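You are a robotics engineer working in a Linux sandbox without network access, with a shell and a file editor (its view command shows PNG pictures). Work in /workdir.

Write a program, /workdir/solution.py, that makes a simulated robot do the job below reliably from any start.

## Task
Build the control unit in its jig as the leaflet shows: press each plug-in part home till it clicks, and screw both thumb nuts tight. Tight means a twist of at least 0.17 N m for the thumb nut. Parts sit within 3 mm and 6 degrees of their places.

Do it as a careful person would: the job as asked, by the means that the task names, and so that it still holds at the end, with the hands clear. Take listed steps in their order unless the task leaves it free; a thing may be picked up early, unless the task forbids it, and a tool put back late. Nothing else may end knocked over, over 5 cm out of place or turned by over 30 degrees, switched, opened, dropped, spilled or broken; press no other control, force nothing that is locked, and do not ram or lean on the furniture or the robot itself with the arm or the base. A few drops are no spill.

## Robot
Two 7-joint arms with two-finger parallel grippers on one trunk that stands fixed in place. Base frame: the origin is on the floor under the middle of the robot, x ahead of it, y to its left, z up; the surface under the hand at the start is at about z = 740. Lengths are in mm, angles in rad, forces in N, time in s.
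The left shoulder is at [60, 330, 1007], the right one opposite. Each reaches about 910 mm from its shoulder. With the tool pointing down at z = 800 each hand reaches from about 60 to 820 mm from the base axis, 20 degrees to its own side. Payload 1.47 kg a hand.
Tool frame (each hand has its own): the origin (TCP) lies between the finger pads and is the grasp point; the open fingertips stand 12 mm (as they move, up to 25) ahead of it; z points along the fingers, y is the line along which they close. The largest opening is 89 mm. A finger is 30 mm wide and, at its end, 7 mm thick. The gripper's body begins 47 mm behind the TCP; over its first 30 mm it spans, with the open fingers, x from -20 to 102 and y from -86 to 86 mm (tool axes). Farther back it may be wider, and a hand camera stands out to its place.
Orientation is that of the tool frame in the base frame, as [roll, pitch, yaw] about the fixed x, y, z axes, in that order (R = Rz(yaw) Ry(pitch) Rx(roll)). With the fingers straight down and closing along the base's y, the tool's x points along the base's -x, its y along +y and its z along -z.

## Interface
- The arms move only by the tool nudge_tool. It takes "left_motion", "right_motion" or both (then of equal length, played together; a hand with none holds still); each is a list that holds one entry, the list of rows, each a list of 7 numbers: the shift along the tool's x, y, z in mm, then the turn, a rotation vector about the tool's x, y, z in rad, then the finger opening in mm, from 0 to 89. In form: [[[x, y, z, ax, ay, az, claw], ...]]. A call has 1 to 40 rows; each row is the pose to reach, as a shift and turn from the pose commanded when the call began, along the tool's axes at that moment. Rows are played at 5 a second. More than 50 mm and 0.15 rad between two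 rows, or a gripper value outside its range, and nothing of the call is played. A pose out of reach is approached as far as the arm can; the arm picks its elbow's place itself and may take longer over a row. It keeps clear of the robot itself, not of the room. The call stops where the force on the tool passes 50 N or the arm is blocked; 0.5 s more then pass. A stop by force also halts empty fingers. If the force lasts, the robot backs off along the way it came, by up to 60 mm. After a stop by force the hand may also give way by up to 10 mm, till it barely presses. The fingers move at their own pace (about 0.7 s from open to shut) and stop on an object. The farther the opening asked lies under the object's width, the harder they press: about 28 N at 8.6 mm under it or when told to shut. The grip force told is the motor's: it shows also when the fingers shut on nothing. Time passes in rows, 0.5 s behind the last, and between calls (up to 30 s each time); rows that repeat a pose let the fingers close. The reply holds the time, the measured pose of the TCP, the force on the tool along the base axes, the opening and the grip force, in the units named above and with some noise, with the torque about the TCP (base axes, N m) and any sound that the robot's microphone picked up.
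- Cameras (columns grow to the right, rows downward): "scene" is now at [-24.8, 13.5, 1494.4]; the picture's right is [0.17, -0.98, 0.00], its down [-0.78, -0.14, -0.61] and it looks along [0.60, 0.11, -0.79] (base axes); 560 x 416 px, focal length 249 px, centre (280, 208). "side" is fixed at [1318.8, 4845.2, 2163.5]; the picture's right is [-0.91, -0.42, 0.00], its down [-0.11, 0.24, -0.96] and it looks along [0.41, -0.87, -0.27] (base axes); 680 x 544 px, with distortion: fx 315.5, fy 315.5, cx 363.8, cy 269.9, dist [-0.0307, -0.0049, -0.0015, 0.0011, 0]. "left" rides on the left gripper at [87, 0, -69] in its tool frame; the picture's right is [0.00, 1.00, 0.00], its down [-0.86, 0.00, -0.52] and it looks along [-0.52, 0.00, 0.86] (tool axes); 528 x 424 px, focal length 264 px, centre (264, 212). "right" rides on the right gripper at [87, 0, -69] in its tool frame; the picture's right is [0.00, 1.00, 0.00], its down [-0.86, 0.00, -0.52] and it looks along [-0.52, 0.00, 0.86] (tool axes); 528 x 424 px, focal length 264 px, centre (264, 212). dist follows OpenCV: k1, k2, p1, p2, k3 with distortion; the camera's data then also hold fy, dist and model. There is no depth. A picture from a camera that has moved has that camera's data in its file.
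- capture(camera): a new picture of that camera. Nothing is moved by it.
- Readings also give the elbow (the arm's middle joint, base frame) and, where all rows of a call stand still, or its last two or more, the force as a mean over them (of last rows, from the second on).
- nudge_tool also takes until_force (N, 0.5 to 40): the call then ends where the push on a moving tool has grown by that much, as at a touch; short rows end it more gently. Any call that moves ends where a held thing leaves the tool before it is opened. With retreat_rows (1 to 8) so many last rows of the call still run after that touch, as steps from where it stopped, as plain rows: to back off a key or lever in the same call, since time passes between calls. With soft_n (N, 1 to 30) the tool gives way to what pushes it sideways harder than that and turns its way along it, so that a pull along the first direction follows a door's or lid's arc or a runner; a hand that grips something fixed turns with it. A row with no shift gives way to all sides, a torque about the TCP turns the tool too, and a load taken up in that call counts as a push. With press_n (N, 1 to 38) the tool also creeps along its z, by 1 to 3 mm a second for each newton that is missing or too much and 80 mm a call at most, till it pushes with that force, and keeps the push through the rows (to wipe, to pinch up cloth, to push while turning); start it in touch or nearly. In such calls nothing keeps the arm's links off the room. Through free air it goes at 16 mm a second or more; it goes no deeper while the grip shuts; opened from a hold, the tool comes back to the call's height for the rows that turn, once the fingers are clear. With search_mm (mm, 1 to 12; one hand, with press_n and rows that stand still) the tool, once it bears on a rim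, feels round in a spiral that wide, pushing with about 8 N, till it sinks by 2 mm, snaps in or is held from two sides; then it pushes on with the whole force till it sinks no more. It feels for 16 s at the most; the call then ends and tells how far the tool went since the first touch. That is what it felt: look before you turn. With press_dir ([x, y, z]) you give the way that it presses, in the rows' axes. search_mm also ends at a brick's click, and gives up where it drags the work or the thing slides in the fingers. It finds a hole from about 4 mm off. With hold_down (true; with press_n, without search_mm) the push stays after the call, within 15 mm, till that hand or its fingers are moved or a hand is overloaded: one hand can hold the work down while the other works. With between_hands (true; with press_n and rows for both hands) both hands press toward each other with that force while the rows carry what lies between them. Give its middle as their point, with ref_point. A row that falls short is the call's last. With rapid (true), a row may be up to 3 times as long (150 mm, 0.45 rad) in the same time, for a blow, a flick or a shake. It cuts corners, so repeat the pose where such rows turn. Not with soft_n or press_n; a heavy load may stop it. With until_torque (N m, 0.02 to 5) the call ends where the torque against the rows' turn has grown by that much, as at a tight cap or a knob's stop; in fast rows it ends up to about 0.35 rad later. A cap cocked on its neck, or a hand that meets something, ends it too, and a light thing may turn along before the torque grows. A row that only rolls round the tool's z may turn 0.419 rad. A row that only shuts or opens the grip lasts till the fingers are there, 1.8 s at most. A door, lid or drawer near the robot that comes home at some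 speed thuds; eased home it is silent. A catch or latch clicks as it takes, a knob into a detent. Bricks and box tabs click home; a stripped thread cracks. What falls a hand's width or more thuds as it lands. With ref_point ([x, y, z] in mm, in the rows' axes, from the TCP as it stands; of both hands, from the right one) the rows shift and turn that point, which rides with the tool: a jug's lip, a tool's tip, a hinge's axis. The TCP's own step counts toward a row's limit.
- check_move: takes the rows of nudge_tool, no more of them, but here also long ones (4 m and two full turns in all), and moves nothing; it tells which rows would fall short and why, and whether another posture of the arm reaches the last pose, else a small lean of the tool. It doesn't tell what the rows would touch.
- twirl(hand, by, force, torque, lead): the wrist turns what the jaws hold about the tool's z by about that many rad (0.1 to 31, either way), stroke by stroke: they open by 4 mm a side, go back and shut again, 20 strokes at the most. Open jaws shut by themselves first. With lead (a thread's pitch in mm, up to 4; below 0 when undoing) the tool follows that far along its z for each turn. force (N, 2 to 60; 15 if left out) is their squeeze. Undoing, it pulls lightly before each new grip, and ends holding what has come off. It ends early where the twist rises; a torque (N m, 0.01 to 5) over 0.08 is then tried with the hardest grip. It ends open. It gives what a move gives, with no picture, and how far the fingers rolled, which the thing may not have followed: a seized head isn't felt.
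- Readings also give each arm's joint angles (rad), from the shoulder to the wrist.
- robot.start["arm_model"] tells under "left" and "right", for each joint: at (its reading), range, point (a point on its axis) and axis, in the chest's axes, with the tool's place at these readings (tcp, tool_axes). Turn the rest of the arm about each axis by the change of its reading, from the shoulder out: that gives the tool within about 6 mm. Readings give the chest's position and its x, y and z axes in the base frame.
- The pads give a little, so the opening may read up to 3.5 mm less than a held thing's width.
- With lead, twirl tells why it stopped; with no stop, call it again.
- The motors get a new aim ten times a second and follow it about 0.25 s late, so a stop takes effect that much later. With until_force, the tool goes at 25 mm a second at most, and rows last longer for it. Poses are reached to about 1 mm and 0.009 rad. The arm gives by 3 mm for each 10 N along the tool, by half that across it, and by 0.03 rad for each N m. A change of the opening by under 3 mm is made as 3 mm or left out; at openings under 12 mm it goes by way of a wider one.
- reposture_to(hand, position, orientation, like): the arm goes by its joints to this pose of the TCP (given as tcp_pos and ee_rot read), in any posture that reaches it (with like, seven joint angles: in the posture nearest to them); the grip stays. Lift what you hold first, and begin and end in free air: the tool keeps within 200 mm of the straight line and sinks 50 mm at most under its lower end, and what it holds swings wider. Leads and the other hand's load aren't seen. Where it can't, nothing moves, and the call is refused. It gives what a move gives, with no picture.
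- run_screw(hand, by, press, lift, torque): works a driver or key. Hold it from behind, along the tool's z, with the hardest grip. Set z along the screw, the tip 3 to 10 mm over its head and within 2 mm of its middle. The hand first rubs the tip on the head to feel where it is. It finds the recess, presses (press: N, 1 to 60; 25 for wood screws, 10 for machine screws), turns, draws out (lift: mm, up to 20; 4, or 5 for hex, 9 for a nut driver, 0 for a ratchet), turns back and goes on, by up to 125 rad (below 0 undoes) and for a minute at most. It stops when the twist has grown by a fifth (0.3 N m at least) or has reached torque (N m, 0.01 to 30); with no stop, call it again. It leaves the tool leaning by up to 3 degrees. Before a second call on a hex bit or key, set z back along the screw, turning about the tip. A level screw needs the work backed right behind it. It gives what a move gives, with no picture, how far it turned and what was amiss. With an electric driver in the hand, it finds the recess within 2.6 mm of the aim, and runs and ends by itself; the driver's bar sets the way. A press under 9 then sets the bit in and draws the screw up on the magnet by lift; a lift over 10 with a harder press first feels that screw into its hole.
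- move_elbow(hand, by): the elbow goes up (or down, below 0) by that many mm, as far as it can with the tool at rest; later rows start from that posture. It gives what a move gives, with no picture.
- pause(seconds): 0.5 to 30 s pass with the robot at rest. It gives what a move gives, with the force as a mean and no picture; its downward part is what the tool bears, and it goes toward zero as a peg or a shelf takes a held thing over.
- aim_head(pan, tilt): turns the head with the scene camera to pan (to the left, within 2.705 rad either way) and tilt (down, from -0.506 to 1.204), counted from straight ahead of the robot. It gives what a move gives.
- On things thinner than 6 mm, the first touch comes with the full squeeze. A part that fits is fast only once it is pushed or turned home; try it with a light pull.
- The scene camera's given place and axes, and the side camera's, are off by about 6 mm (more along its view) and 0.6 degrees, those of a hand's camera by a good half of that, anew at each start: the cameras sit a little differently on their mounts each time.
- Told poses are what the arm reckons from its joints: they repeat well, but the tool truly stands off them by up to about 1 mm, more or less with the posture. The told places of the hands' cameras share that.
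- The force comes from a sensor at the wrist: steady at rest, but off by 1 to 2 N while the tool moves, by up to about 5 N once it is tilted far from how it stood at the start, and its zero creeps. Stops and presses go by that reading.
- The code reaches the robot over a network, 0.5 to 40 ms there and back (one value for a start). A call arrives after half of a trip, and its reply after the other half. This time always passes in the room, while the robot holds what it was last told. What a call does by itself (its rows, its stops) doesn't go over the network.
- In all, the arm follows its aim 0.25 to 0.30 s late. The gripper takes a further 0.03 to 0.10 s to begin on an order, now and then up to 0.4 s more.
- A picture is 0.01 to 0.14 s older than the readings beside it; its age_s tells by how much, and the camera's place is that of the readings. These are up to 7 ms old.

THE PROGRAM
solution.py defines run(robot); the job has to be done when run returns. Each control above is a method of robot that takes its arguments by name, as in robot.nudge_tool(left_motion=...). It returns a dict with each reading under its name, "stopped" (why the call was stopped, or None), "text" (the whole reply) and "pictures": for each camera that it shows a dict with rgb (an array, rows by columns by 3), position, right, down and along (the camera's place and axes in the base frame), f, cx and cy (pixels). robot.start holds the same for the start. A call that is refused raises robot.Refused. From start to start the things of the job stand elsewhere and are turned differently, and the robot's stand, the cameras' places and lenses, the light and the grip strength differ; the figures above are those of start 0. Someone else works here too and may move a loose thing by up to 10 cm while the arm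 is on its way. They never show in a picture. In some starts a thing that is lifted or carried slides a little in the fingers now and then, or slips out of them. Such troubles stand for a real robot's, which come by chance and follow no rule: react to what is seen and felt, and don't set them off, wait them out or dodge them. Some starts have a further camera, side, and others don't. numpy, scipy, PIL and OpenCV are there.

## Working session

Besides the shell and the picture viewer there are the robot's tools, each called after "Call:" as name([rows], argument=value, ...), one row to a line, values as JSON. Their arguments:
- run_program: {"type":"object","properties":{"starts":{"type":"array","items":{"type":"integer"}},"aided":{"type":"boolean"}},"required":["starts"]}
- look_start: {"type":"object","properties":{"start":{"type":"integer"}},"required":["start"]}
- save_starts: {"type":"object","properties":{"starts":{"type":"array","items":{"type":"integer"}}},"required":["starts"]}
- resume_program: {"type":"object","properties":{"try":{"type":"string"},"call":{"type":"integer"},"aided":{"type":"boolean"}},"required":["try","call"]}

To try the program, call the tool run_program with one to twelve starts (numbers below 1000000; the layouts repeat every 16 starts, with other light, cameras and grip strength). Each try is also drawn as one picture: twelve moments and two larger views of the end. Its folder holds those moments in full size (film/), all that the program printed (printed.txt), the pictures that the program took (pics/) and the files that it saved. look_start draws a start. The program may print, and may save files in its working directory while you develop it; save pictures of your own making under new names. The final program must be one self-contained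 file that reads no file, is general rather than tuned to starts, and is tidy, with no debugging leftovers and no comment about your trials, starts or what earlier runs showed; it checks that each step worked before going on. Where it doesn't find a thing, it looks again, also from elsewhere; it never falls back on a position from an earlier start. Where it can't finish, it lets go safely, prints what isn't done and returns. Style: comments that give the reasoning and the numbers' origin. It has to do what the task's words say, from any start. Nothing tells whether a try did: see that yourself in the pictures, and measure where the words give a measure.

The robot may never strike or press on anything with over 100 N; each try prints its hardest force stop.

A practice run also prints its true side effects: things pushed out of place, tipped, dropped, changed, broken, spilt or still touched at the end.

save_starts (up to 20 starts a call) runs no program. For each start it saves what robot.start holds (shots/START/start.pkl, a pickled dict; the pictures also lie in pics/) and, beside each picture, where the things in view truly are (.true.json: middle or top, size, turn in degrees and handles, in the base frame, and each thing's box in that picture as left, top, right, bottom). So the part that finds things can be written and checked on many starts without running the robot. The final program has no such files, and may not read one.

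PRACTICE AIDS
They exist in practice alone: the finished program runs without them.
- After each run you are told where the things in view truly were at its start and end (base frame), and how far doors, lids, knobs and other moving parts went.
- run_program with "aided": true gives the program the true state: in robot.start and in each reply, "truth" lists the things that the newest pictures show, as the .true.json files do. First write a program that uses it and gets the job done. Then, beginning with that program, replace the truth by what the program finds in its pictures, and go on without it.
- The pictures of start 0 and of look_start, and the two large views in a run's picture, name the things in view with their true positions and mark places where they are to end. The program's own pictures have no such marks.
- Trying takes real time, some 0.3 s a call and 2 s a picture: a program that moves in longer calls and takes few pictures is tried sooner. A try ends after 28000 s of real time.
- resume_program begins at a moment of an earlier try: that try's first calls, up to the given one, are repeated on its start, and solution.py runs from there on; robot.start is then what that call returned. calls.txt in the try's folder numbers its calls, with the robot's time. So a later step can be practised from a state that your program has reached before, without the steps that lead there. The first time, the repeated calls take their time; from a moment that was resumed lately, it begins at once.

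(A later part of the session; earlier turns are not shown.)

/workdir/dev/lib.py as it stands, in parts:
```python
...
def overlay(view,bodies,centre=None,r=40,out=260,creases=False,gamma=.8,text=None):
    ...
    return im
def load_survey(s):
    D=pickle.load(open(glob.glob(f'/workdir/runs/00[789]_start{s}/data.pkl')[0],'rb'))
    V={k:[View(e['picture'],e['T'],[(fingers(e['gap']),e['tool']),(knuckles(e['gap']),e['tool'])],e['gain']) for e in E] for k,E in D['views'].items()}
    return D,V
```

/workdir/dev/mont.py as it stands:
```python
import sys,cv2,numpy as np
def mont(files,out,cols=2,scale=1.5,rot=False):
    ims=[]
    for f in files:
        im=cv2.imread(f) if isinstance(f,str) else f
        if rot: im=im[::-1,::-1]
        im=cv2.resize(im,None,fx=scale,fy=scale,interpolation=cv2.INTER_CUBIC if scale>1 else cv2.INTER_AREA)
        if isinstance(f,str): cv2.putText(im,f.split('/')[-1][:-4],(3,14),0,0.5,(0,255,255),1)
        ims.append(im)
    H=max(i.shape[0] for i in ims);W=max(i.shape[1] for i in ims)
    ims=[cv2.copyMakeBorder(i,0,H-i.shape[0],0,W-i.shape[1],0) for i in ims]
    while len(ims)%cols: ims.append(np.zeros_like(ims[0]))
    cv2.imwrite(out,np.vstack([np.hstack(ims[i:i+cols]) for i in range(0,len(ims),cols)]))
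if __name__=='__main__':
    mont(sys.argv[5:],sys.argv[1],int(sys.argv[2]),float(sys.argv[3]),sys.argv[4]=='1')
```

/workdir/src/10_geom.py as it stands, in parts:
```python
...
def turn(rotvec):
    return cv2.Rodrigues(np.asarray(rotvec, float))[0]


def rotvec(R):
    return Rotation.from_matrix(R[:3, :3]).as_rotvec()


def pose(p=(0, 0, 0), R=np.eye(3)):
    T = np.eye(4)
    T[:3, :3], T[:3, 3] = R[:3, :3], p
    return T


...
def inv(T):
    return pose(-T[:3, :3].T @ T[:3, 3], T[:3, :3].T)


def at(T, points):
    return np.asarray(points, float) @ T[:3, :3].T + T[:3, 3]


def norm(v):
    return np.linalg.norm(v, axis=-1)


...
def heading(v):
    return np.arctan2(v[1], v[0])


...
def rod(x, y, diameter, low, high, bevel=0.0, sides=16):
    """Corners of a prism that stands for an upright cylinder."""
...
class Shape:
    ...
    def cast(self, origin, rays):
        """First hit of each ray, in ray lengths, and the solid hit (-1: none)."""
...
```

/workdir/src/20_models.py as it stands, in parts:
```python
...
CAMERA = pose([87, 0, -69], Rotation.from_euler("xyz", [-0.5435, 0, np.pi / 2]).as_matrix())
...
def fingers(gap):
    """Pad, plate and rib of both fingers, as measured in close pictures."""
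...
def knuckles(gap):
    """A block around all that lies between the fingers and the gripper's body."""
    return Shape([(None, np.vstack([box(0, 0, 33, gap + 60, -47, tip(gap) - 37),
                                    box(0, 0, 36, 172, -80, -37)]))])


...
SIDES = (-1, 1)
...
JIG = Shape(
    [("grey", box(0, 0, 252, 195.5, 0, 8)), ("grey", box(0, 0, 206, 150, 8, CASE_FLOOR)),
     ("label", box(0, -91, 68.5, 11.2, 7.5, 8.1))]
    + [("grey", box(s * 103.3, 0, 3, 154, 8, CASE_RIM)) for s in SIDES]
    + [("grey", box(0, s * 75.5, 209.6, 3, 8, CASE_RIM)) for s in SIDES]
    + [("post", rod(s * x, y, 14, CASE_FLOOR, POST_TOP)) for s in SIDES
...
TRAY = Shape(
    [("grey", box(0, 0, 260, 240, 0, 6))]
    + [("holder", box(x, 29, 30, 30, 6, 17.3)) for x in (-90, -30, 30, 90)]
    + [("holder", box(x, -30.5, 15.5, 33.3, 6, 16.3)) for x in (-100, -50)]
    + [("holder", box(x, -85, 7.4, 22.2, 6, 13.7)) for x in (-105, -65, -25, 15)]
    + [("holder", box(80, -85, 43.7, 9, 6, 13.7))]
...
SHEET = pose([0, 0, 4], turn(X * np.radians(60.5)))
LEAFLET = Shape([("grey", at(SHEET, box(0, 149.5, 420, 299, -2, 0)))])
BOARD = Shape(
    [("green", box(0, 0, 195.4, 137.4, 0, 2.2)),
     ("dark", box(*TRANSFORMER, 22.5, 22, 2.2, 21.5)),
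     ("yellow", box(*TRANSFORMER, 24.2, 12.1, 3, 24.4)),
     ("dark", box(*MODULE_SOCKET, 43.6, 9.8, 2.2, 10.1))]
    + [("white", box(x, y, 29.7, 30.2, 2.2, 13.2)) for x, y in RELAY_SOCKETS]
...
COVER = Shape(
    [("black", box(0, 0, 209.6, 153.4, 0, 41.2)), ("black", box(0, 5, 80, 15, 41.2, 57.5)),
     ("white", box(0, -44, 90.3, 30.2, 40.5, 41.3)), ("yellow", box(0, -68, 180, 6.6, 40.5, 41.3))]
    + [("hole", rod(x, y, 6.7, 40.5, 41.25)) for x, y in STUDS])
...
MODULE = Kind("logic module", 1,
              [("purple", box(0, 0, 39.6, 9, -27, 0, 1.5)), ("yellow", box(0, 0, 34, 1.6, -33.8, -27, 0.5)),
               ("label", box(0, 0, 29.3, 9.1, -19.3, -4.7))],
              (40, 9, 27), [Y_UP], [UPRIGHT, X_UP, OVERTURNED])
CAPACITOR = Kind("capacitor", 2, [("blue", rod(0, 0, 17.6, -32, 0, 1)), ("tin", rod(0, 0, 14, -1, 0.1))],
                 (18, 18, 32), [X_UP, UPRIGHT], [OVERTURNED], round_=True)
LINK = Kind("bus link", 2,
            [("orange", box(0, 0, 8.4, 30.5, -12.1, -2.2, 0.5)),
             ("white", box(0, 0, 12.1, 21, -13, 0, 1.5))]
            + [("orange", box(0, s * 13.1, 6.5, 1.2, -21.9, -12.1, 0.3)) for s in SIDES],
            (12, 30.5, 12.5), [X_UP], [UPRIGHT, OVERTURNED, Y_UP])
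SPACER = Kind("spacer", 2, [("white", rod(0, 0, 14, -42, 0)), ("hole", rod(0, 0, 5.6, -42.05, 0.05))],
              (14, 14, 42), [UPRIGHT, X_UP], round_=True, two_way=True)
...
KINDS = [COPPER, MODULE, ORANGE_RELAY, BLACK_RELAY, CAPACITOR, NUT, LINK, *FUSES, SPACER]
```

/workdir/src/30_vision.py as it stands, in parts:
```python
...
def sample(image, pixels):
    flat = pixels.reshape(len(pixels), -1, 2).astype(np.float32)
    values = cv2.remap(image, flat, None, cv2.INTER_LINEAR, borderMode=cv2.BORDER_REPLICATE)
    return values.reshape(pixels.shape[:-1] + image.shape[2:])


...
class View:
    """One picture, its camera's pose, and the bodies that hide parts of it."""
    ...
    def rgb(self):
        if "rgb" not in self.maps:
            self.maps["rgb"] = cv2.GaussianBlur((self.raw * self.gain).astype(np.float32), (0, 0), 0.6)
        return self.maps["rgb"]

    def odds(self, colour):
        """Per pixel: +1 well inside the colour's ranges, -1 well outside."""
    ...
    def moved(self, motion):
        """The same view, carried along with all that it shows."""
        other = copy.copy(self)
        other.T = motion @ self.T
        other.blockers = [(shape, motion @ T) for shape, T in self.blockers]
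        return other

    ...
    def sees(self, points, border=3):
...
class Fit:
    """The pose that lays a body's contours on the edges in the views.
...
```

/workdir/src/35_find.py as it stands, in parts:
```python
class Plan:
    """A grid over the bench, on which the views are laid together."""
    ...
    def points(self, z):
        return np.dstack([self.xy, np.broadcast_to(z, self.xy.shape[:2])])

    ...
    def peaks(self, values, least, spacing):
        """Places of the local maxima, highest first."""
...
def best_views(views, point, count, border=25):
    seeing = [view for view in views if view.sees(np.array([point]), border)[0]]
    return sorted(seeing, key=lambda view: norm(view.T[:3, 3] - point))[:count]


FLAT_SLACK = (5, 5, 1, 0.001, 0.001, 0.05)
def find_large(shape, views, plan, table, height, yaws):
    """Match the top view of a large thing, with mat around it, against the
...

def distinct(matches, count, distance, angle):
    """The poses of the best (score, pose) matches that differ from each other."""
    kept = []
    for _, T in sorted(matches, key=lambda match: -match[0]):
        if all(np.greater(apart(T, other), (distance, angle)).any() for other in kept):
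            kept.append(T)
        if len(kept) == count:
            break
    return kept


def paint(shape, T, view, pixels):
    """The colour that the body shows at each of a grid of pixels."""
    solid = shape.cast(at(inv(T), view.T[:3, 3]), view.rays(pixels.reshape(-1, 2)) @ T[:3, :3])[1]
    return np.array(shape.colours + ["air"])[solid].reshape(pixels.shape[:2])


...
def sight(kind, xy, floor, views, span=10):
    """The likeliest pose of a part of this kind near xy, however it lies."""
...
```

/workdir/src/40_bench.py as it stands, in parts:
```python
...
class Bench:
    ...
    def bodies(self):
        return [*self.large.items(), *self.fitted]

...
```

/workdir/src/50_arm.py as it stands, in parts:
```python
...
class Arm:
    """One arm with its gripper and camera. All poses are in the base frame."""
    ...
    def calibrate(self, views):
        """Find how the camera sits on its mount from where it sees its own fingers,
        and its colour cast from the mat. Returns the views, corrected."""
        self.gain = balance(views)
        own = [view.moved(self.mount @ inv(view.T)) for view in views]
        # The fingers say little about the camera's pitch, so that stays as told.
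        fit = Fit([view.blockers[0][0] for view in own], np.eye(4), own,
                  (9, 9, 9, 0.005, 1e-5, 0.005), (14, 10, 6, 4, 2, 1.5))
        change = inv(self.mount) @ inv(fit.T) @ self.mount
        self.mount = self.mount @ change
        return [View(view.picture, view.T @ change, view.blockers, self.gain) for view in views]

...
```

```bash
cd /workdir; cat > /tmp/a.py <<'E'
import sys; sys.path.insert(0,'/workdir/dev')
from lib import *
ims=[]
for s in range(32,48):
    D,V=load_survey(s); o=str(s)
    for h,M in zip(('left','right'),D['mount']):
        own=[v.moved(M@inv(v.T)) for v in V[h]]
        F=Fit(fingers(80.0),np.eye(4),own,(9,9,9,.005,1e-5,.005),(1.5,))
        d=inv(CAMERA)@M; o+=f" | {d[:3,3]} {rotvec(d)*1e3} f={own[0].f} sup {F.support:.2f}"
        if (s,h) in ((36,'right'),(35,'left'),(38,'left')):
            ims+=[overlay(own[2],[(fingers(80.0),np.eye(4))],[0,sg*45,0],55,240,gamma=.5) for sg in (-1,1)]
    print(o)
mont(ims,'v/a.png',6,1)
E
python /tmp/a.py
```

```text
32 | [0. 0. 0.] [0. 0. 0.] f=264.5 sup 0.00 | [0. 0. 0.] [0. 0. 0.] f=264.5 sup 0.00
33 | [ 2.4   0.55 -5.07] [-0.01 -3.26 -4.93] f=264.5 sup 0.00 | [0. 0. 0.] [0. 0. 0.] f=264.5 sup 0.00
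34 | [0. 0. 0.] [0. 0. 0.] f=264.5 sup 0.00 | [0. 0. 0.] [0. 0. 0.] f=264.5 sup 0.00
35 | [0. 0. 0.] [0. 0. 0.] f=264.5 sup 0.00 | [0. 0. 0.] [0. 0. 0.] f=264.5 sup 0.00
36 | [ 1.67 -3.38  0.77] [-0.   -0.76  1.12] f=264.5 sup 0.77 | [0. 0. 0.] [0. 0. 0.] f=264.5 sup 0.00
37 | [ 0.    0.13 -0.02] [-0.  0.  0.] f=264.5 sup 0.53 | [0. 0. 0.] [0. 0. 0.] f=264.5 sup 0.00
38 | [-0.   -0.19  0.03] [ 0. -0. -0.] f=264.5 sup 0.00 | [0. 0. 0.] [0. 0. 0.] f=264.5 sup 0.00
39 | [0. 0. 0.] [0. 0. 0.] f=264.5 sup 0.00 | [0. 0. 0.] [0. 0. 0.] f=264.5 sup 0.00
40 | [-1.39  1.41  2.43] [-0.   -1.23 -3.02] f=264.5 sup 0.00 | [0. 0. 0.] [0. 0. 0.] f=264.5 sup 0.00
41 | [0. 0. 0.] [0. 0. 0.] f=264.5 sup 0.00 | [0. 0. 0.] [0. 0. 0.] f=264.5 sup 0.00
42 | [0. 0. 0.] [0. 0. 0.] f=264.5 sup 0.00 | [0. 0. 0.] [0. 0. 0.] f=264.5 sup 0.00
43 | [0. 0. 0.] [0. 0. 0.] f=264.5 sup 0.00 | [0. 0. 0.] [0. 0. 0.] f=264.5 sup 0.00
44 | [0. 0. 0.] [0. 0. 0.] f=264.5 sup 0.00 | [0. 0. 0.] [0. 0. 0.] f=264.5 sup 0.00
45 | [0. 0. 0.] [0. 0. 0.] f=264.5 sup 0.00 | [0. 0. 0.] [0. 0. 0.] f=264.5 sup 0.00
46 | [2.08 1.59 2.94] [ 0.01 -2.04 -3.01] f=264.5 sup 0.73 | [0. 0. 0.] [0. 0. 0.] f=264.5 sup 0.00
47 | [ 1.42 -3.33 -1.73] [ 0.   -0.23  0.99] f=264.5 sup 0.42 | [0. 0. 0.] [0. 0. 0.] f=264.5 sup 0.00
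```

```bash
cd /workdir; python - <<'E'
p='src/50_arm.py'; s=open(p).read()
s=s.replace('''        own = [view.moved(self.mount @ inv(view.T)) for view in views]
''','''        own = [View(view.picture, self.mount, [(view.blockers[1][0], np.eye(4))], self.gain)
               for view in views]
''').replace("for view in own], np.eye(4), own,","for view in views], np.eye(4), own,")
open(p,'w').write(s)
p='dev/lib.py'; s=open(p).read()
s=s[:s.index('def load_survey')]+'''def load_survey(s):
    D=pickle.load(open(glob.glob(f'/workdir/runs/00[789]_start{s}/data.pkl')[0],'rb')); D['bench']=Bench()
    A=D['arms']={h:Arm(None,h,dict(D['start']),D['bench']) for h in ('left','right')}
    mk=lambda e,a:View(e['picture'],e['tool']@a.mount,[(fingers(e['gap']),e['tool']),(knuckles(e['gap']),e['tool'])],e['gain'])
    V={h:A[h].calibrate([mk(e,A[h]) for e in D['views'][h]]) for h in A}
    V['leaf']=[mk(e,A['left']) for e in D['views']['leaf']]
    return D,V
'''
open(p,'w').write(s)
E
cat > /tmp/a.py <<'E'
import sys; sys.path.insert(0,'/workdir/dev')
from lib import *
for s in range(32,48):
    D,V=load_survey(s); W=V['left']+V['right']; plan=Plan((250,-480),(950,850),4); o=f'{s}'
    for h in ('left','right'): o+=' %.1f'%(inv(CAMERA)@D['arms'][h].mount)[2,3]
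    for n,sh,h,yaws in (('jig',JIG,10,np.arange(-120,-59,5)),('tray',TRAY,6,np.arange(-120,-59,5)),('board',BOARD,8,np.arange(0,360,6)),('cover',COVER,41,np.arange(0,360,6))):
        F=find_large(sh,V['right' if n=='tray' else 'left'],plan,740,h,np.radians(yaws)); tr=[t for t in D['things'] if n in t['name']]
        p=F.T[:3,3]-[0,0,740]; y=np.degrees(heading(F.T[:3,0]))
        if tr: p[:2]-=tr[0]['centre'][:2]; y=(y-tr[0]['yaw']+180)%360-180
        else: p[:2]=(p[:2]-[10*(n=='jig'),0]+25)%50-25; y+=90
        o+=f' |{n[0]} {p[0]:.1f} {p[1]:.1f} {p[2]:.1f} {y:.1f} {F.support:.2f}'
    print(o)
E
python /tmp/a.py
```

```text
32 2.5 1.5 |j -0.6 -0.2 -0.3 -0.0 0.36 |t 0.3 -1.2 -2.3 0.1 0.35 |b -0.7 0.0 0.2 0.1 0.43 |c -0.9 0.2 -0.1 0.0 0.56
33 -5.1 0.5 |j -0.0 -0.8 -0.8 0.1 0.41 |t -0.1 0.5 -2.2 0.1 0.38 |b -0.3 -1.1 -0.5 -0.4 0.49 |c -0.3 -0.6 -0.5 -0.0 0.48
34 5.7 -1.6 |j -2.0 0.1 -0.6 -0.2 0.24 |t -0.5 1.5 -2.2 -0.1 0.35 |b -1.8 -0.4 -0.2 -0.4 0.30 |c -1.5 -1.1 -1.2 -0.6 0.37
35 5.5 -4.3 |j 2.4 0.6 0.2 -0.3 0.31 |t -0.9 1.3 -2.4 0.1 0.37 |b 2.3 1.7 0.7 -0.4 0.32 |c 1.7 1.0 0.6 -0.3 0.43
36 0.1 -7.4 |j -1.8 -0.6 -0.2 0.0 0.33 |t -2.7 1.3 -2.5 0.0 0.36 |b -1.6 -1.1 -0.1 -0.1 0.33 |c -1.6 -1.0 -1.0 -0.2 0.45
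37 4.4 0.9 |j -0.4 -1.4 -0.2 -0.0 0.39 |t -0.6 0.3 -2.1 0.1 0.38 |b -0.6 -1.1 -0.5 -0.2 0.43 |c 0.3 -1.0 -0.2 0.3 0.52
38 -0.4 0.4 |j -0.7 -0.1 -0.4 -0.0 0.43 |t -0.3 0.1 -2.2 0.0 0.38 |b -0.6 0.2 0.1 -0.2 0.47 |c -0.4 0.2 -0.4 0.0 0.53
39 -1.7 -1.1 |j -2.2 -0.1 -1.0 0.0 0.35 |t -2.5 -1.2 -3.5 0.1 0.36 |b -2.1 -1.5 -0.3 -0.5 0.36 |c -1.1 -0.9 -1.3 -0.4 0.37
40 2.6 -2.7 |j 0.7 -1.5 -0.2 0.2 0.36 |t -1.4 -0.0 -2.3 0.1 0.35 |b 0.7 -0.7 -1.8 -0.0 0.30 |c 0.7 0.1 -0.8 0.7 0.37
41 4.2 -5.6 |j -0.2 -0.5 -0.6 -0.0 0.35 |t 0.2 0.9 -2.4 0.2 0.35 |b -0.1 -1.2 -0.7 -0.2 0.42 |c 0.0 -1.2 -0.3 -0.6 0.47
42 2.2 -0.0 |j -0.3 1.4 -0.7 0.2 0.37 |t -1.4 0.7 -1.8 -0.1 0.33 |b -1.3 1.0 -0.2 0.6 0.42 |c -1.0 1.4 -1.0 0.0 0.53
43 -0.8 3.0 |j -0.1 -1.2 -0.8 -0.1 0.36 |t -0.1 1.0 -2.6 -0.1 0.33 |b -0.1 -0.6 -0.5 0.3 0.44 |c 0.6 -0.6 -0.8 0.1 0.49
44 -2.5 7.5 |j 0.7 -0.8 -0.7 0.0 0.39 |t -1.3 0.6 -2.7 0.2 0.45 |b 0.5 -0.8 -0.8 0.2 0.44 |c 0.7 -0.4 -1.0 -0.0 0.49
45 -1.2 -0.3 |j -0.1 0.0 -0.7 -0.0 0.39 |t -3.6 -0.8 -1.9 0.0 0.33 |b -0.3 0.8 -0.4 0.4 0.42 |c 0.1 0.2 -0.9 0.3 0.47
46 2.8 2.5 |j -0.4 -1.2 -1.0 -0.1 0.37 |t 0.2 1.5 -2.2 0.1 0.39 |b -0.2 -1.0 -1.4 -0.2 0.36 |c -0.8 -1.8 -1.3 0.4 0.55
47 -0.9 1.3 |j -0.6 -1.4 0.0 -0.1 0.33 |t 2.1 1.0 -0.4 0.1 0.38 |b 0.3 -0.7 -0.1 -0.1 0.40 |c 0.4 -1.4 -0.2 0.2 0.55
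```

```bash
cd /workdir; python - <<'E'
p='src/35_find.py'; s=open(p).read()
s=s.replace('''def distinct(matches''','''def find_leaflet(views, plan, table):
    """The leaflet is paper up to its lower and side edges, with mat seen beyond them."""
    def border(inset):
        foot = [(x, inset, 0) for x in np.linspace(-200, 200, 14)]
        return at(SHEET, foot + [(s * (210 - inset), y, 0) for s in SIDES for y in range(10, 130, 20)])

    matches = []
    for yaw in np.radians(np.arange(-126, -53, 3)):
        R, score = turn(yaw * Z), 0.0
        for view, (inset, colour) in itertools.product(views, ((5, "grey"), (-8, "mat"))):
            pixels = view.pixels(plan.points(table)[:, :, None] + border(inset) @ R.T)
            inside = ((pixels > 0) & (pixels < view.size)).all(-1)
            score = score + (sample(view.odds(colour), pixels) * inside).sum(-1)
        matches += [(score.max(), pose([*xy, table], R)) for xy in plan.peaks(score, 0, 1000)]
    fits = [Fit(LEAFLET, T, views, FLAT_SLACK, (9, 6, 4, 2, 1.5), 6)
            for T in distinct(matches, 3, 10, 0.04)]
    return max(fits, key=lambda fit: fit.support, default=None)


def distinct(matches''',1)
open(p,'w').write(s)
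E
cat > /tmp/a.py <<'E'
import sys; sys.path.insert(0,'/workdir/dev')
from lib import *
ims=[]
for s in range(32,48):
    D,V=load_survey(s); t0=time.time(); W=[V['right'][2],V['left'][3],V['left'][8],V['leaf'][0]]
    F=find_leaflet(W,Plan((680,-200),(960,500),6),740); T=F.T; t1=time.time()-t0
    print(s,T[:3,3],np.degrees(heading(T[:3,0])).round(1),round(F.support,2),round(t1,1))
    xs=np.arange(-208,0,.6); ys=np.arange(182,88,-.6); G=np.stack(np.meshgrid(xs,ys),-1); v=V['leaf'][1]
    im=cv2.remap(np.ascontiguousarray(v.raw[...,::-1]),v.pixels(at(T@SHEET,np.dstack([G,0*G[...,0]]))).astype(np.float32),None,cv2.INTER_CUBIC); ims.append(im)
mont(ims,'v/a.png',4,1.15)
E
python /tmp/a.py
```

```text
32 [771.48 181.77 741.3 ] -92.1 0.56 2.4
33 [878.49 167.84 740.11] -92.0 0.65 2.3
34 [774.36 164.28 738.58] -93.6 0.37 2.5
35 [773.6  227.57 741.75] -94.2 0.36 2.2
36 [813.37 102.1  738.59] -98.5 0.42 2.4
37 [870.77 180.66 740.3 ] -89.6 0.7 2.4
38 [746.83  78.56 740.79] -94.9 0.55 2.4
39 [782.82  43.11 738.67] -88.7 0.46 2.6
40 [779.06 140.53 739.12] -76.5 0.48 2.5
41 [808.55  73.44 739.1 ] -89.6 0.51 2.4
42 [850.18  49.51 740.84] -93.1 0.48 2.4
43 [767.72 208.63 740.32] -97.6 0.56 2.5
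44 [838.64 265.1  740.64] -78.7 0.58 2.5
45 [768.58  95.83 741.34] -93.8 0.42 2.6
46 [761.69 220.17 739.71] -102.2 0.51 2.5
47 [829.08 288.18 741.07] -92.8 0.6 2.6
```

View /workdir/v/a.png

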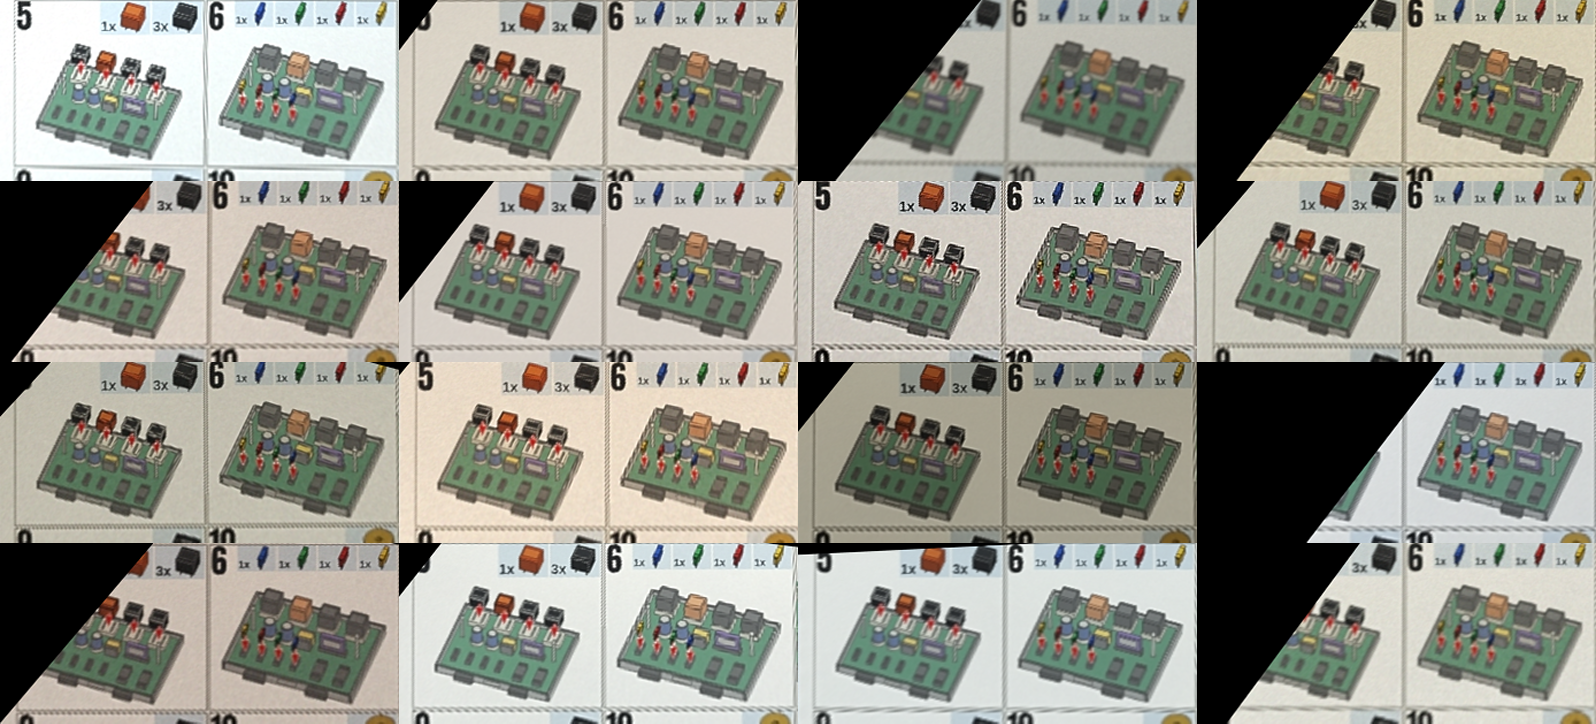

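```bash
cd /workdir
python - <<'E'
p='src/40_bench.py'; s=open(p).read()
s+='''
    def floor(self, xy):
        """The height of the table, or of the plate that lies on it there."""
        around = np.array([*xy[:2], self.table]) + rod(0, 0, 24, 0, 0, sides=8)
        eye, tops = around.mean(0) + 1000 * Z, np.zeros(len(around))
        for shape, T in self.large.items():
            depth = shape.cast(at(inv(T), eye), (around - eye) @ T[:3, :3])[0]
            tops = np.maximum(tops, 1000 * (1 - depth))
        return self.table + np.percentile(tops, 25)

    def spots(self, kind, views, plan):
        """Places where the kind's colour gathers and no known body explains it."""
        hidden = [(shape, T) for shape, T in self.bodies() if shape in (LEAFLET, COVER, BOARD)]
        found = plan.colour(views, self.table + 3 + kind.body.min() / 2, kind.colour, hidden)
        size = np.sqrt(np.sort(kind.body)[1:].prod()) / plan.cell
        share = cv2.GaussianBlur(np.maximum(found, 0), (0, 0), 0.3 * size)
        return plan.peaks(share * self.on_mat(plan.xy), 0.12, size * plan.cell)

    def on_mat(self, xy, margin=0):
        return (xy @ self.rim[:, :2].T + self.rim[:, 2]).max(-1) < -margin

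    def find_mat(self, views, plan):
        mat = cv2.erode(plan.colour(views, self.table, "mat"), np.ones((3, 3))) > 0.3
        _, labels, stats, _ = cv2.connectedComponentsWithStats(mat.astype(np.uint8))
        large = stats[labels, cv2.CC_STAT_AREA] * plan.cell ** 2 > 100 ** 2
        self.rim = ConvexHull(plan.xy[mat & large]).equations
'''
open(p,'w').write(s)
E
cat > dev/det.py <<'E'
import sys; sys.path.insert(0,'/workdir/dev')
from lib import *
def prep(s):
    D,V=load_survey(s); b=D['bench']; f=f'/tmp/large{s}.pkl'; plan=Plan((250,-480),(950,850),4)
    if not os.path.exists(f):
        Ts=[find_large(sh,V['right' if sh is TRAY else 'left'],plan,740,h,np.radians(yaws)).T for sh,h,yaws in ((JIG,10,[-90]),(TRAY,6,[-90]),(BOARD,8,np.arange(0,360,6)),(COVER,41,np.arange(0,360,6)))]
        Ts.append(find_leaflet([V['right'][2],V['left'][3],V['left'][8],V['leaf'][0]],Plan((680,-200),(960,500),6),740).T); pickle.dump(Ts,open(f,'wb'))
    Ts=pickle.load(open(f,'rb'))
    for h,T in (('left',Ts[0]),('right',Ts[1])): V[h]=[v.moved(pose([0,0,740-T[2,3]])) for v in V[h]]
    for T in Ts: T[2,3]=740
    b.large=dict(zip((JIG,TRAY,BOARD,COVER,LEAFLET),Ts)); b.find_mat(V['left']+V['right'],plan)
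    return D,V,b
def truth_near(D,p,r=9):
    T=[t for t in D['things'] if norm(np.array(t['centre'][:2])-p[:2])<r and max(t['size'])<60]
    return T[0] if T else None
def one(s):
    D,V,b=prep(s); W=V['left']+V['right']; plan=Plan((280,-440),(900,480),2); out=[]
    for ki,k in enumerate(KINDS):
        for xy in b.spots(k,W,plan)[:k.count+5]:
            p=np.array([*xy,750]); C=best_views(V['left' if xy[1]>40 else 'right'],p,3)
            if not C: continue
            S=sight(k,xy,b.floor(xy),C); t=truth_near(D,S.middle)
            out.append(dict(s=s,k=ki,T=S.T,mid=S.middle,sup=S.support,col=S.colour,t=t,ok=bool(t and k.name in t['name'])))
    miss=[t for t in D['things'] if max(t['size'])<60 and not any(o['ok'] and norm(o['mid'][:2]-t['centre'][:2])<9 for o in out)]
    return out,[(s,t['name'],t['centre']) for t in miss]
if __name__=='__main__':
    from multiprocessing import Pool
    t0=time.time(); R=Pool(2).map(one,range(32,48)); out=sum((r[0] for r in R),[]); pickle.dump(out,open('/tmp/det.pkl','wb'))
    print('time',time.time()-t0,len(out),'missed',sum((r[1] for r in R),[]))
    for ki,k in enumerate(KINDS):
        G=[o for o in out if o['k']==ki and o['ok']]; B=[o for o in out if o['k']==ki and not o['ok']]; r=lambda L:np.sort([o['sup']+.5*o['col'] for o in L])
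        E=np.array([o['mid']-o['t']['centre'] for o in G])
        print(k.name,len(G),'good',r(G)[[0,1,len(G)//2]],'bad',r(B)[-4:],'err',np.median(E,0),abs(E).max(0))
E
OMP_NUM_THREADS=1 python dev/det.py
```

```text
time 134.15605854988098 742 missed [(32, 'white spacer', [453.0, -157.0, 746.0]), (32, 'white spacer', [738.0, 170.0, 761.0]), (32, 'bus link', [468.0, -192.0, 746.0]), (32, 'bus link', [711.0, 235.0, 746.0]), (33, 'white spacer', [484.0, 256.0, 761.0]), (33, 'white spacer', [740.0, 195.0, 761.0]), (33, 'bus link', [475.0, 325.0, 746.0]), (33, 'bus link', [770.0, 327.0, 746.0]), (34, 'white spacer', [461.0, -155.0, 767.0]), (34, 'white spacer', [620.0, 175.0, 761.0]), (34, 'blue fuse', [412.0, -109.0, 757.0]), (34, 'bus link', [368.0, 118.0, 746.0]), (34, 'bus link', [353.0, 170.0, 746.0]), (34, 'logic module', [595.0, 35.0, 749.0]), (35, 'white spacer', [613.0, 20.0, 767.0]), (35, 'white spacer', [599.0, -233.0, 761.0]), (35, 'bus link', [370.0, 169.0, 746.0]), (35, 'bus link', [343.0, 15.0, 746.0]), (36, 'white spacer', [498.0, -352.0, 761.0]), (36, 'white spacer', [397.0, 163.0, 761.0]), (36, 'bus link', [537.0, -84.0, 752.0]), (36, 'bus link', [731.0, 95.0, 746.0]), (37, 'white spacer', [766.0, 95.0, 761.0]), (37, 'white spacer', [448.0, 150.0, 761.0]), (37, 'bus link', [468.0, -234.0, 746.0]), (37, 'bus link', [829.0, -66.0, 746.0]), (38, 'white spacer', [344.0, 159.0, 761.0]), (38, 'white spacer', [378.0, 211.0, 761.0]), (38, 'bus link', [591.0, -312.0, 746.0]), (38, 'bus link', [455.0, -274.0, 746.0]), (39, 'white spacer', [652.0, -195.0, 767.0]), (39, 'white spacer', [589.0, -144.0, 767.0]), (39, 'bus link', [521.0, -357.0, 746.0]), (39, 'bus link', [464.0, -237.0, 757.0]), (39, 'logic module', [642.0, -133.0, 750.0]), (40, 'white spacer', [681.0,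 -105.0, 761.0]), (40, 'white spacer', [521.0, 104.0, 761.0]), (40, 'bus link', [362.0, 211.0, 746.0]), (40, 'bus link', [673.0, 272.0, 746.0]), (41, 'white spacer', [395.0, -101.0, 761.0]), (41, 'white spacer', [400.0, 83.0, 761.0]), (41, 'bus link', [687.0, -66.0, 748.0]), (41, 'bus link', [717.0, -119.0, 746.0]), (42, 'white spacer', [535.0, -358.0, 761.0]), (42, 'white spacer', [493.0, -144.0, 767.0]), (42, 'bus link', [785.0, 110.0, 746.0]), (42, 'bus link', [564.0, -171.0, 752.0]), (42, 'logic module', [492.0, -16.0, 749.0]), (43, 'white spacer', [451.0, -120.0, 767.0]), (43, 'white spacer', [704.0, -265.0, 761.0]), (43, 'bus link', [619.0, 62.0, 746.0]), (43, 'bus link', [536.0, -238.0, 750.0]), (44, 'white spacer', [773.0, 32.0, 761.0]), (44, 'white spacer', [620.0, -216.0, 761.0]), (44, 'bus link', [541.0, -129.0, 752.0]), (44, 'bus link', [418.0, 228.0, 746.0]), (45, 'white spacer', [654.0, 112.0, 761.0]), (45, 'white spacer', [355.0, 247.0, 761.0]), (45, 'black relay', [370.0, 65.0, 754.0]), (45, 'bus link', [425.0, -315.0, 746.0]), (45, 'bus link', [661.0, -157.0, 746.0]), (45, 'logic module', [477.0, -85.0, 750.0]), (46, 'white spacer', [684.0, 154.0, 761.0]), (46, 'white spacer', [670.0, 65.0, 761.0]), (46, 'bus link', [575.0, 0.0, 752.0]), (46, 'bus link', [594.0, -206.0, 746.0]), (46, 'logic module', [432.0, -39.0, 750.0]), (47, 'white spacer', [398.0, 50.0, 761.0]), (47, 'white spacer', [588.0, 124.0, 767.0]), (47, 'bus link', [726.0, 367.0, 746.0]), (47, 'bus link', [780.0, 198.0, 746.0])]
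copper block 16 good [0.47 0.57 0.78] bad [0.55 0.55 0.71 0.73] err [-0.38  0.42  0.1 ] [3.14 1.24 5.55]
logic module 11 good [0.41 0.48 0.57] bad [] err [-0.02  0.22  1.37] [2.23 1.79 2.99]
orange relay 16 good [0.61 0.65 0.81] bad [0.56 0.59 0.59 0.88] err [-0.59 -0.06  1.14] [2.84 1.48 5.58]
black relay 49 good [0.36 0.49 0.77] bad [0.41 0.44 0.52 0.59] err [-0.28  0.56  0.88] [4.97 4.71 6.05]
capacitor 28 good [0.18 0.2  0.59] bad [0.36 0.58 0.6  0.74] err [-0.1   0.4   0.48] [2.84 3.17 6.99]
thumb nut 22 good [0.26 0.37 0.61] bad [0.78 0.85 0.89 0.94] err [-0.5   0.02  1.62] [3.04 2.59 6.22]Traceback (most recent call last):
  File "/workdir/dev/det.py", line 33, in <module>
    print(k.name,len(G),'good',r(G)[[0,1,len(G)//2]],'bad',r(B)[-4:],'err',np.median(E,0),abs(E).max(0))
                               ~~~~^^^^^^^^^^^^^^^^^
IndexError: index 0 is out of bounds for axis 0 with size 0
```

```bash
cd /workdir; cat > dev/det2.py <<'E'
from det import *
def one(s):
    D,V,b=prep(s); out=[]; seen=[]
    for t in D['things']:
        K=[i for i,k in enumerate(KINDS) if k.name in t['name']]
        p=np.array(t['centre'])
        if not K or any(norm(p-q)<6 for q in seen): continue
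        seen.append(p); k=KINDS[K[0]]; C=best_views(V['left' if p[1]>40 else 'right'],p,3); S=sight(k,p[:2],b.floor(p),C); px={}
        for v in C:
            c=np.round(v.pixels(S.middle)); G=c+np.stack(np.meshgrid(*[np.arange(-30,31)]*2),-1); lab=paint(k.shape,S.T,v,G); rgb=sample(v.rgb,G)
            for col in set(k.shape.colours):
                m=cv2.erode((lab==col).astype(np.uint8),np.ones((3,3)))>0; px.setdefault(col,[]).append(rgb[m])
        tilt=np.degrees(np.arccos(S.T[2,2]))
        out.append(dict(s=s,k=K[0],T=S.T,mid=S.middle,sup=S.support,col=S.colour,t=t,px=px,tilt=tilt,im=overlay(C[0],[(k.shape,S.T)],S.middle,28,112,text=f"{s} {S.support:.2f} {S.colour:.2f}")))
    px={}
    for v in V['left']+V['right']:
        for n,sh,P in (('tray',TRAY,[[20,-30,6],[60,-40,6],[0,90,6],[80,90,6]]),('pcb',BOARD,[[-10,-62,2],[20,-20,2],[85,-15,2],[-85,-18,2]]),('cover',COVER,[[-60,50,41],[60,50,41]]),('case',JIG,[[55,20,11],[-55,-20,11]])):
            Q=at(b.large[sh],P); Q=Q[v.sees(Q)]
            if len(Q): px.setdefault(n,[]).append(sample(v.rgb,v.pixels(Q)))
    return out,px
if __name__=='__main__':
    from multiprocessing import Pool
    R=Pool(2).map(one,range(32,48)); pickle.dump(R,open('/tmp/det2.pkl','wb'))
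E
cd dev; OMP_NUM_THREADS=1 python det2.py; cd ..; cat > /tmp/a.py <<'E'
import sys; sys.path.insert(0,'/workdir/dev')
from lib import *
R=pickle.load(open('/tmp/det2.pkl','rb')); out=sum((r[0] for r in R),[])
def st(n,P):
    if len(P)<20: return
    h,s,v=cv2.cvtColor(P[None].astype(np.float32),cv2.COLOR_RGB2HSV)[0].T; s=s*v/(v+.04); h=(h+60)%360-60; q=[1,10,50,90,99]
    print(f'{n:22s}',np.percentile(h,q).round(),np.percentile(s,q),np.percentile(v,q))
for ki,k in enumerate(KINDS):
    for c in set(k.shape.colours): st(k.name+' '+c,np.vstack([p for o in out if o['k']==ki for p in o['px'][c]]))
for n in ('tray','pcb','cover','case'): st(n,np.vstack([p for r in R for p in r[1][n]]))
ims=[]
for k in (LINK,SPACER,MODULE,CAPACITOR): ims+=[o['im'] for o in sorted([o for o in out if KINDS[o['k']] is k],key=lambda o:o['sup']+.5*o['col'])][:28:2 if k is not MODULE else 1][:14]
mont(ims,'v/a.png',14,1)
E
python /tmp/a.py
```

```text
copper block orange    [ 13.  20.  22.  26. 202.] [0.06 0.46 0.67 0.7  0.72] [0.3  0.53 0.64 1.22 1.74]
logic module purple    [245. 251. 254. 257. 262.] [0.38 0.48 0.57 0.6  0.63] [0.41 0.67 0.86 0.96 1.05]
logic module yellow    [20. 36. 42. 47. 75.] [0.08 0.34 0.54 0.62 0.68] [0.4  0.47 0.58 1.17 1.55]
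logic module label     [-51.   1. 209. 271. 293.] [0.   0.01 0.04 0.09 0.19] [0.72 0.88 1.13 1.38 1.49]
orange relay yellow    [20. 33. 43. 46. 92.] [0.07 0.4  0.51 0.62 0.86] [0.26 0.39 0.61 1.16 1.42]
orange relay orange    [10. 17. 21. 23. 31.] [0.44 0.62 0.76 0.82 0.84] [0.4  0.69 1.1  1.28 1.33]
black relay black      [-37. 175. 219. 247. 285.] [0.01 0.03 0.07 0.31 0.49] [0.12 0.19 0.25 0.38 0.59]
black relay yellow     [ 38.  42.  44.  48. 199.] [0.07 0.38 0.49 0.54 0.61] [0.12 0.31 0.57 1.16 1.62]
capacitor tin          [ 39.  50. 211. 230. 241.] [0.02 0.07 0.42 0.58 0.64] [0.15 0.19 0.42 0.61 0.67]
capacitor blue         [220. 226. 228. 229. 232.] [0.19 0.52 0.7  0.75 0.77] [0.26 0.53 0.74 0.89 1.2 ]
thumb nut yellow       [ 10.  40.  43.  65. 209.] [0.04 0.24 0.62 0.68 0.71] [0.17 0.36 0.62 1.22 1.43]
thumb nut hole         [15. 26. 38. 48. 56.] [0.21 0.57 0.69 0.78 0.8 ] [0.04 0.08 0.14 0.38 0.96]
bus link orange        [-15.  16.  21.  28. 219.] [0.05 0.28 0.54 0.65 0.73] [0.14 0.25 0.59 0.97 1.43]
bus link white         [-37.  18. 136. 221. 281.] [0.   0.01 0.02 0.09 0.23] [0.37 0.76 1.2  1.37 1.52]
yellow fuse tin        [-33.  44. 152. 218. 273.] [0.   0.01 0.05 0.18 0.34] [0.38 0.53 0.67 1.07 1.75]
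yellow fuse yellow     [45. 47. 50. 52. 65.] [0.48 0.67 0.84 0.91 0.94] [0.58 0.93 1.17 1.34 1.57]
red fuse tin           [-50. -14. 212. 245. 289.] [0.01 0.03 0.06 0.12 0.19] [0.52 0.57 0.69 1.37 1.78]
red fuse red           [-10.  -2.   1.   2.   3.] [0.28 0.54 0.77 0.82 0.84] [0.43 0.81 1.01 1.15 1.4 ]
green fuse tin         [ -5. 127. 195. 216. 270.] [0.01 0.03 0.07 0.14 0.21] [0.48 0.57 0.69 1.23 1.54]
green fuse green       [128. 133. 135. 140. 151.] [0.17 0.55 0.7  0.74 0.76] [0.44 0.64 0.82 0.94 1.37]
blue fuse tin          [179. 206. 220. 231. 273.] [0.02 0.03 0.09 0.21 0.3 ] [0.24 0.61 0.77 1.25 1.55]
blue fuse blue         [220. 221. 222. 225. 227.] [0.25 0.52 0.77 0.8  0.82] [0.27 0.8  1.08 1.24 1.35]
spacer hole            [ 33.  40.  50.  93. 197.] [0.02 0.05 0.16 0.29 0.38] [0.11 0.15 0.27 0.8  1.29]
spacer white           [ 13.  35. 101. 199. 244.] [0.01 0.02 0.05 0.1  0.21] [0.36 0.58 0.93 1.28 1.43]
tray                   [  3.  21.  49. 194. 255.] [0.   0.02 0.03 0.11 0.7 ] [0.22 0.67 1.01 1.15 1.28]
pcb                    [127. 141. 147. 158. 219.] [0.04 0.2  0.49 0.69 0.75] [0.35 0.45 0.58 0.97 1.46]
cover                  [202. 209. 223. 239. 261.] [0.03 0.04 0.07 0.12 0.14] [0.22 0.26 0.34 0.44 0.56]
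case                   [200. 210. 216. 226. 259.] [0.03 0.05 0.08 0.11 0.13] [0.6  0.72 0.91 1.28 1.49]
```

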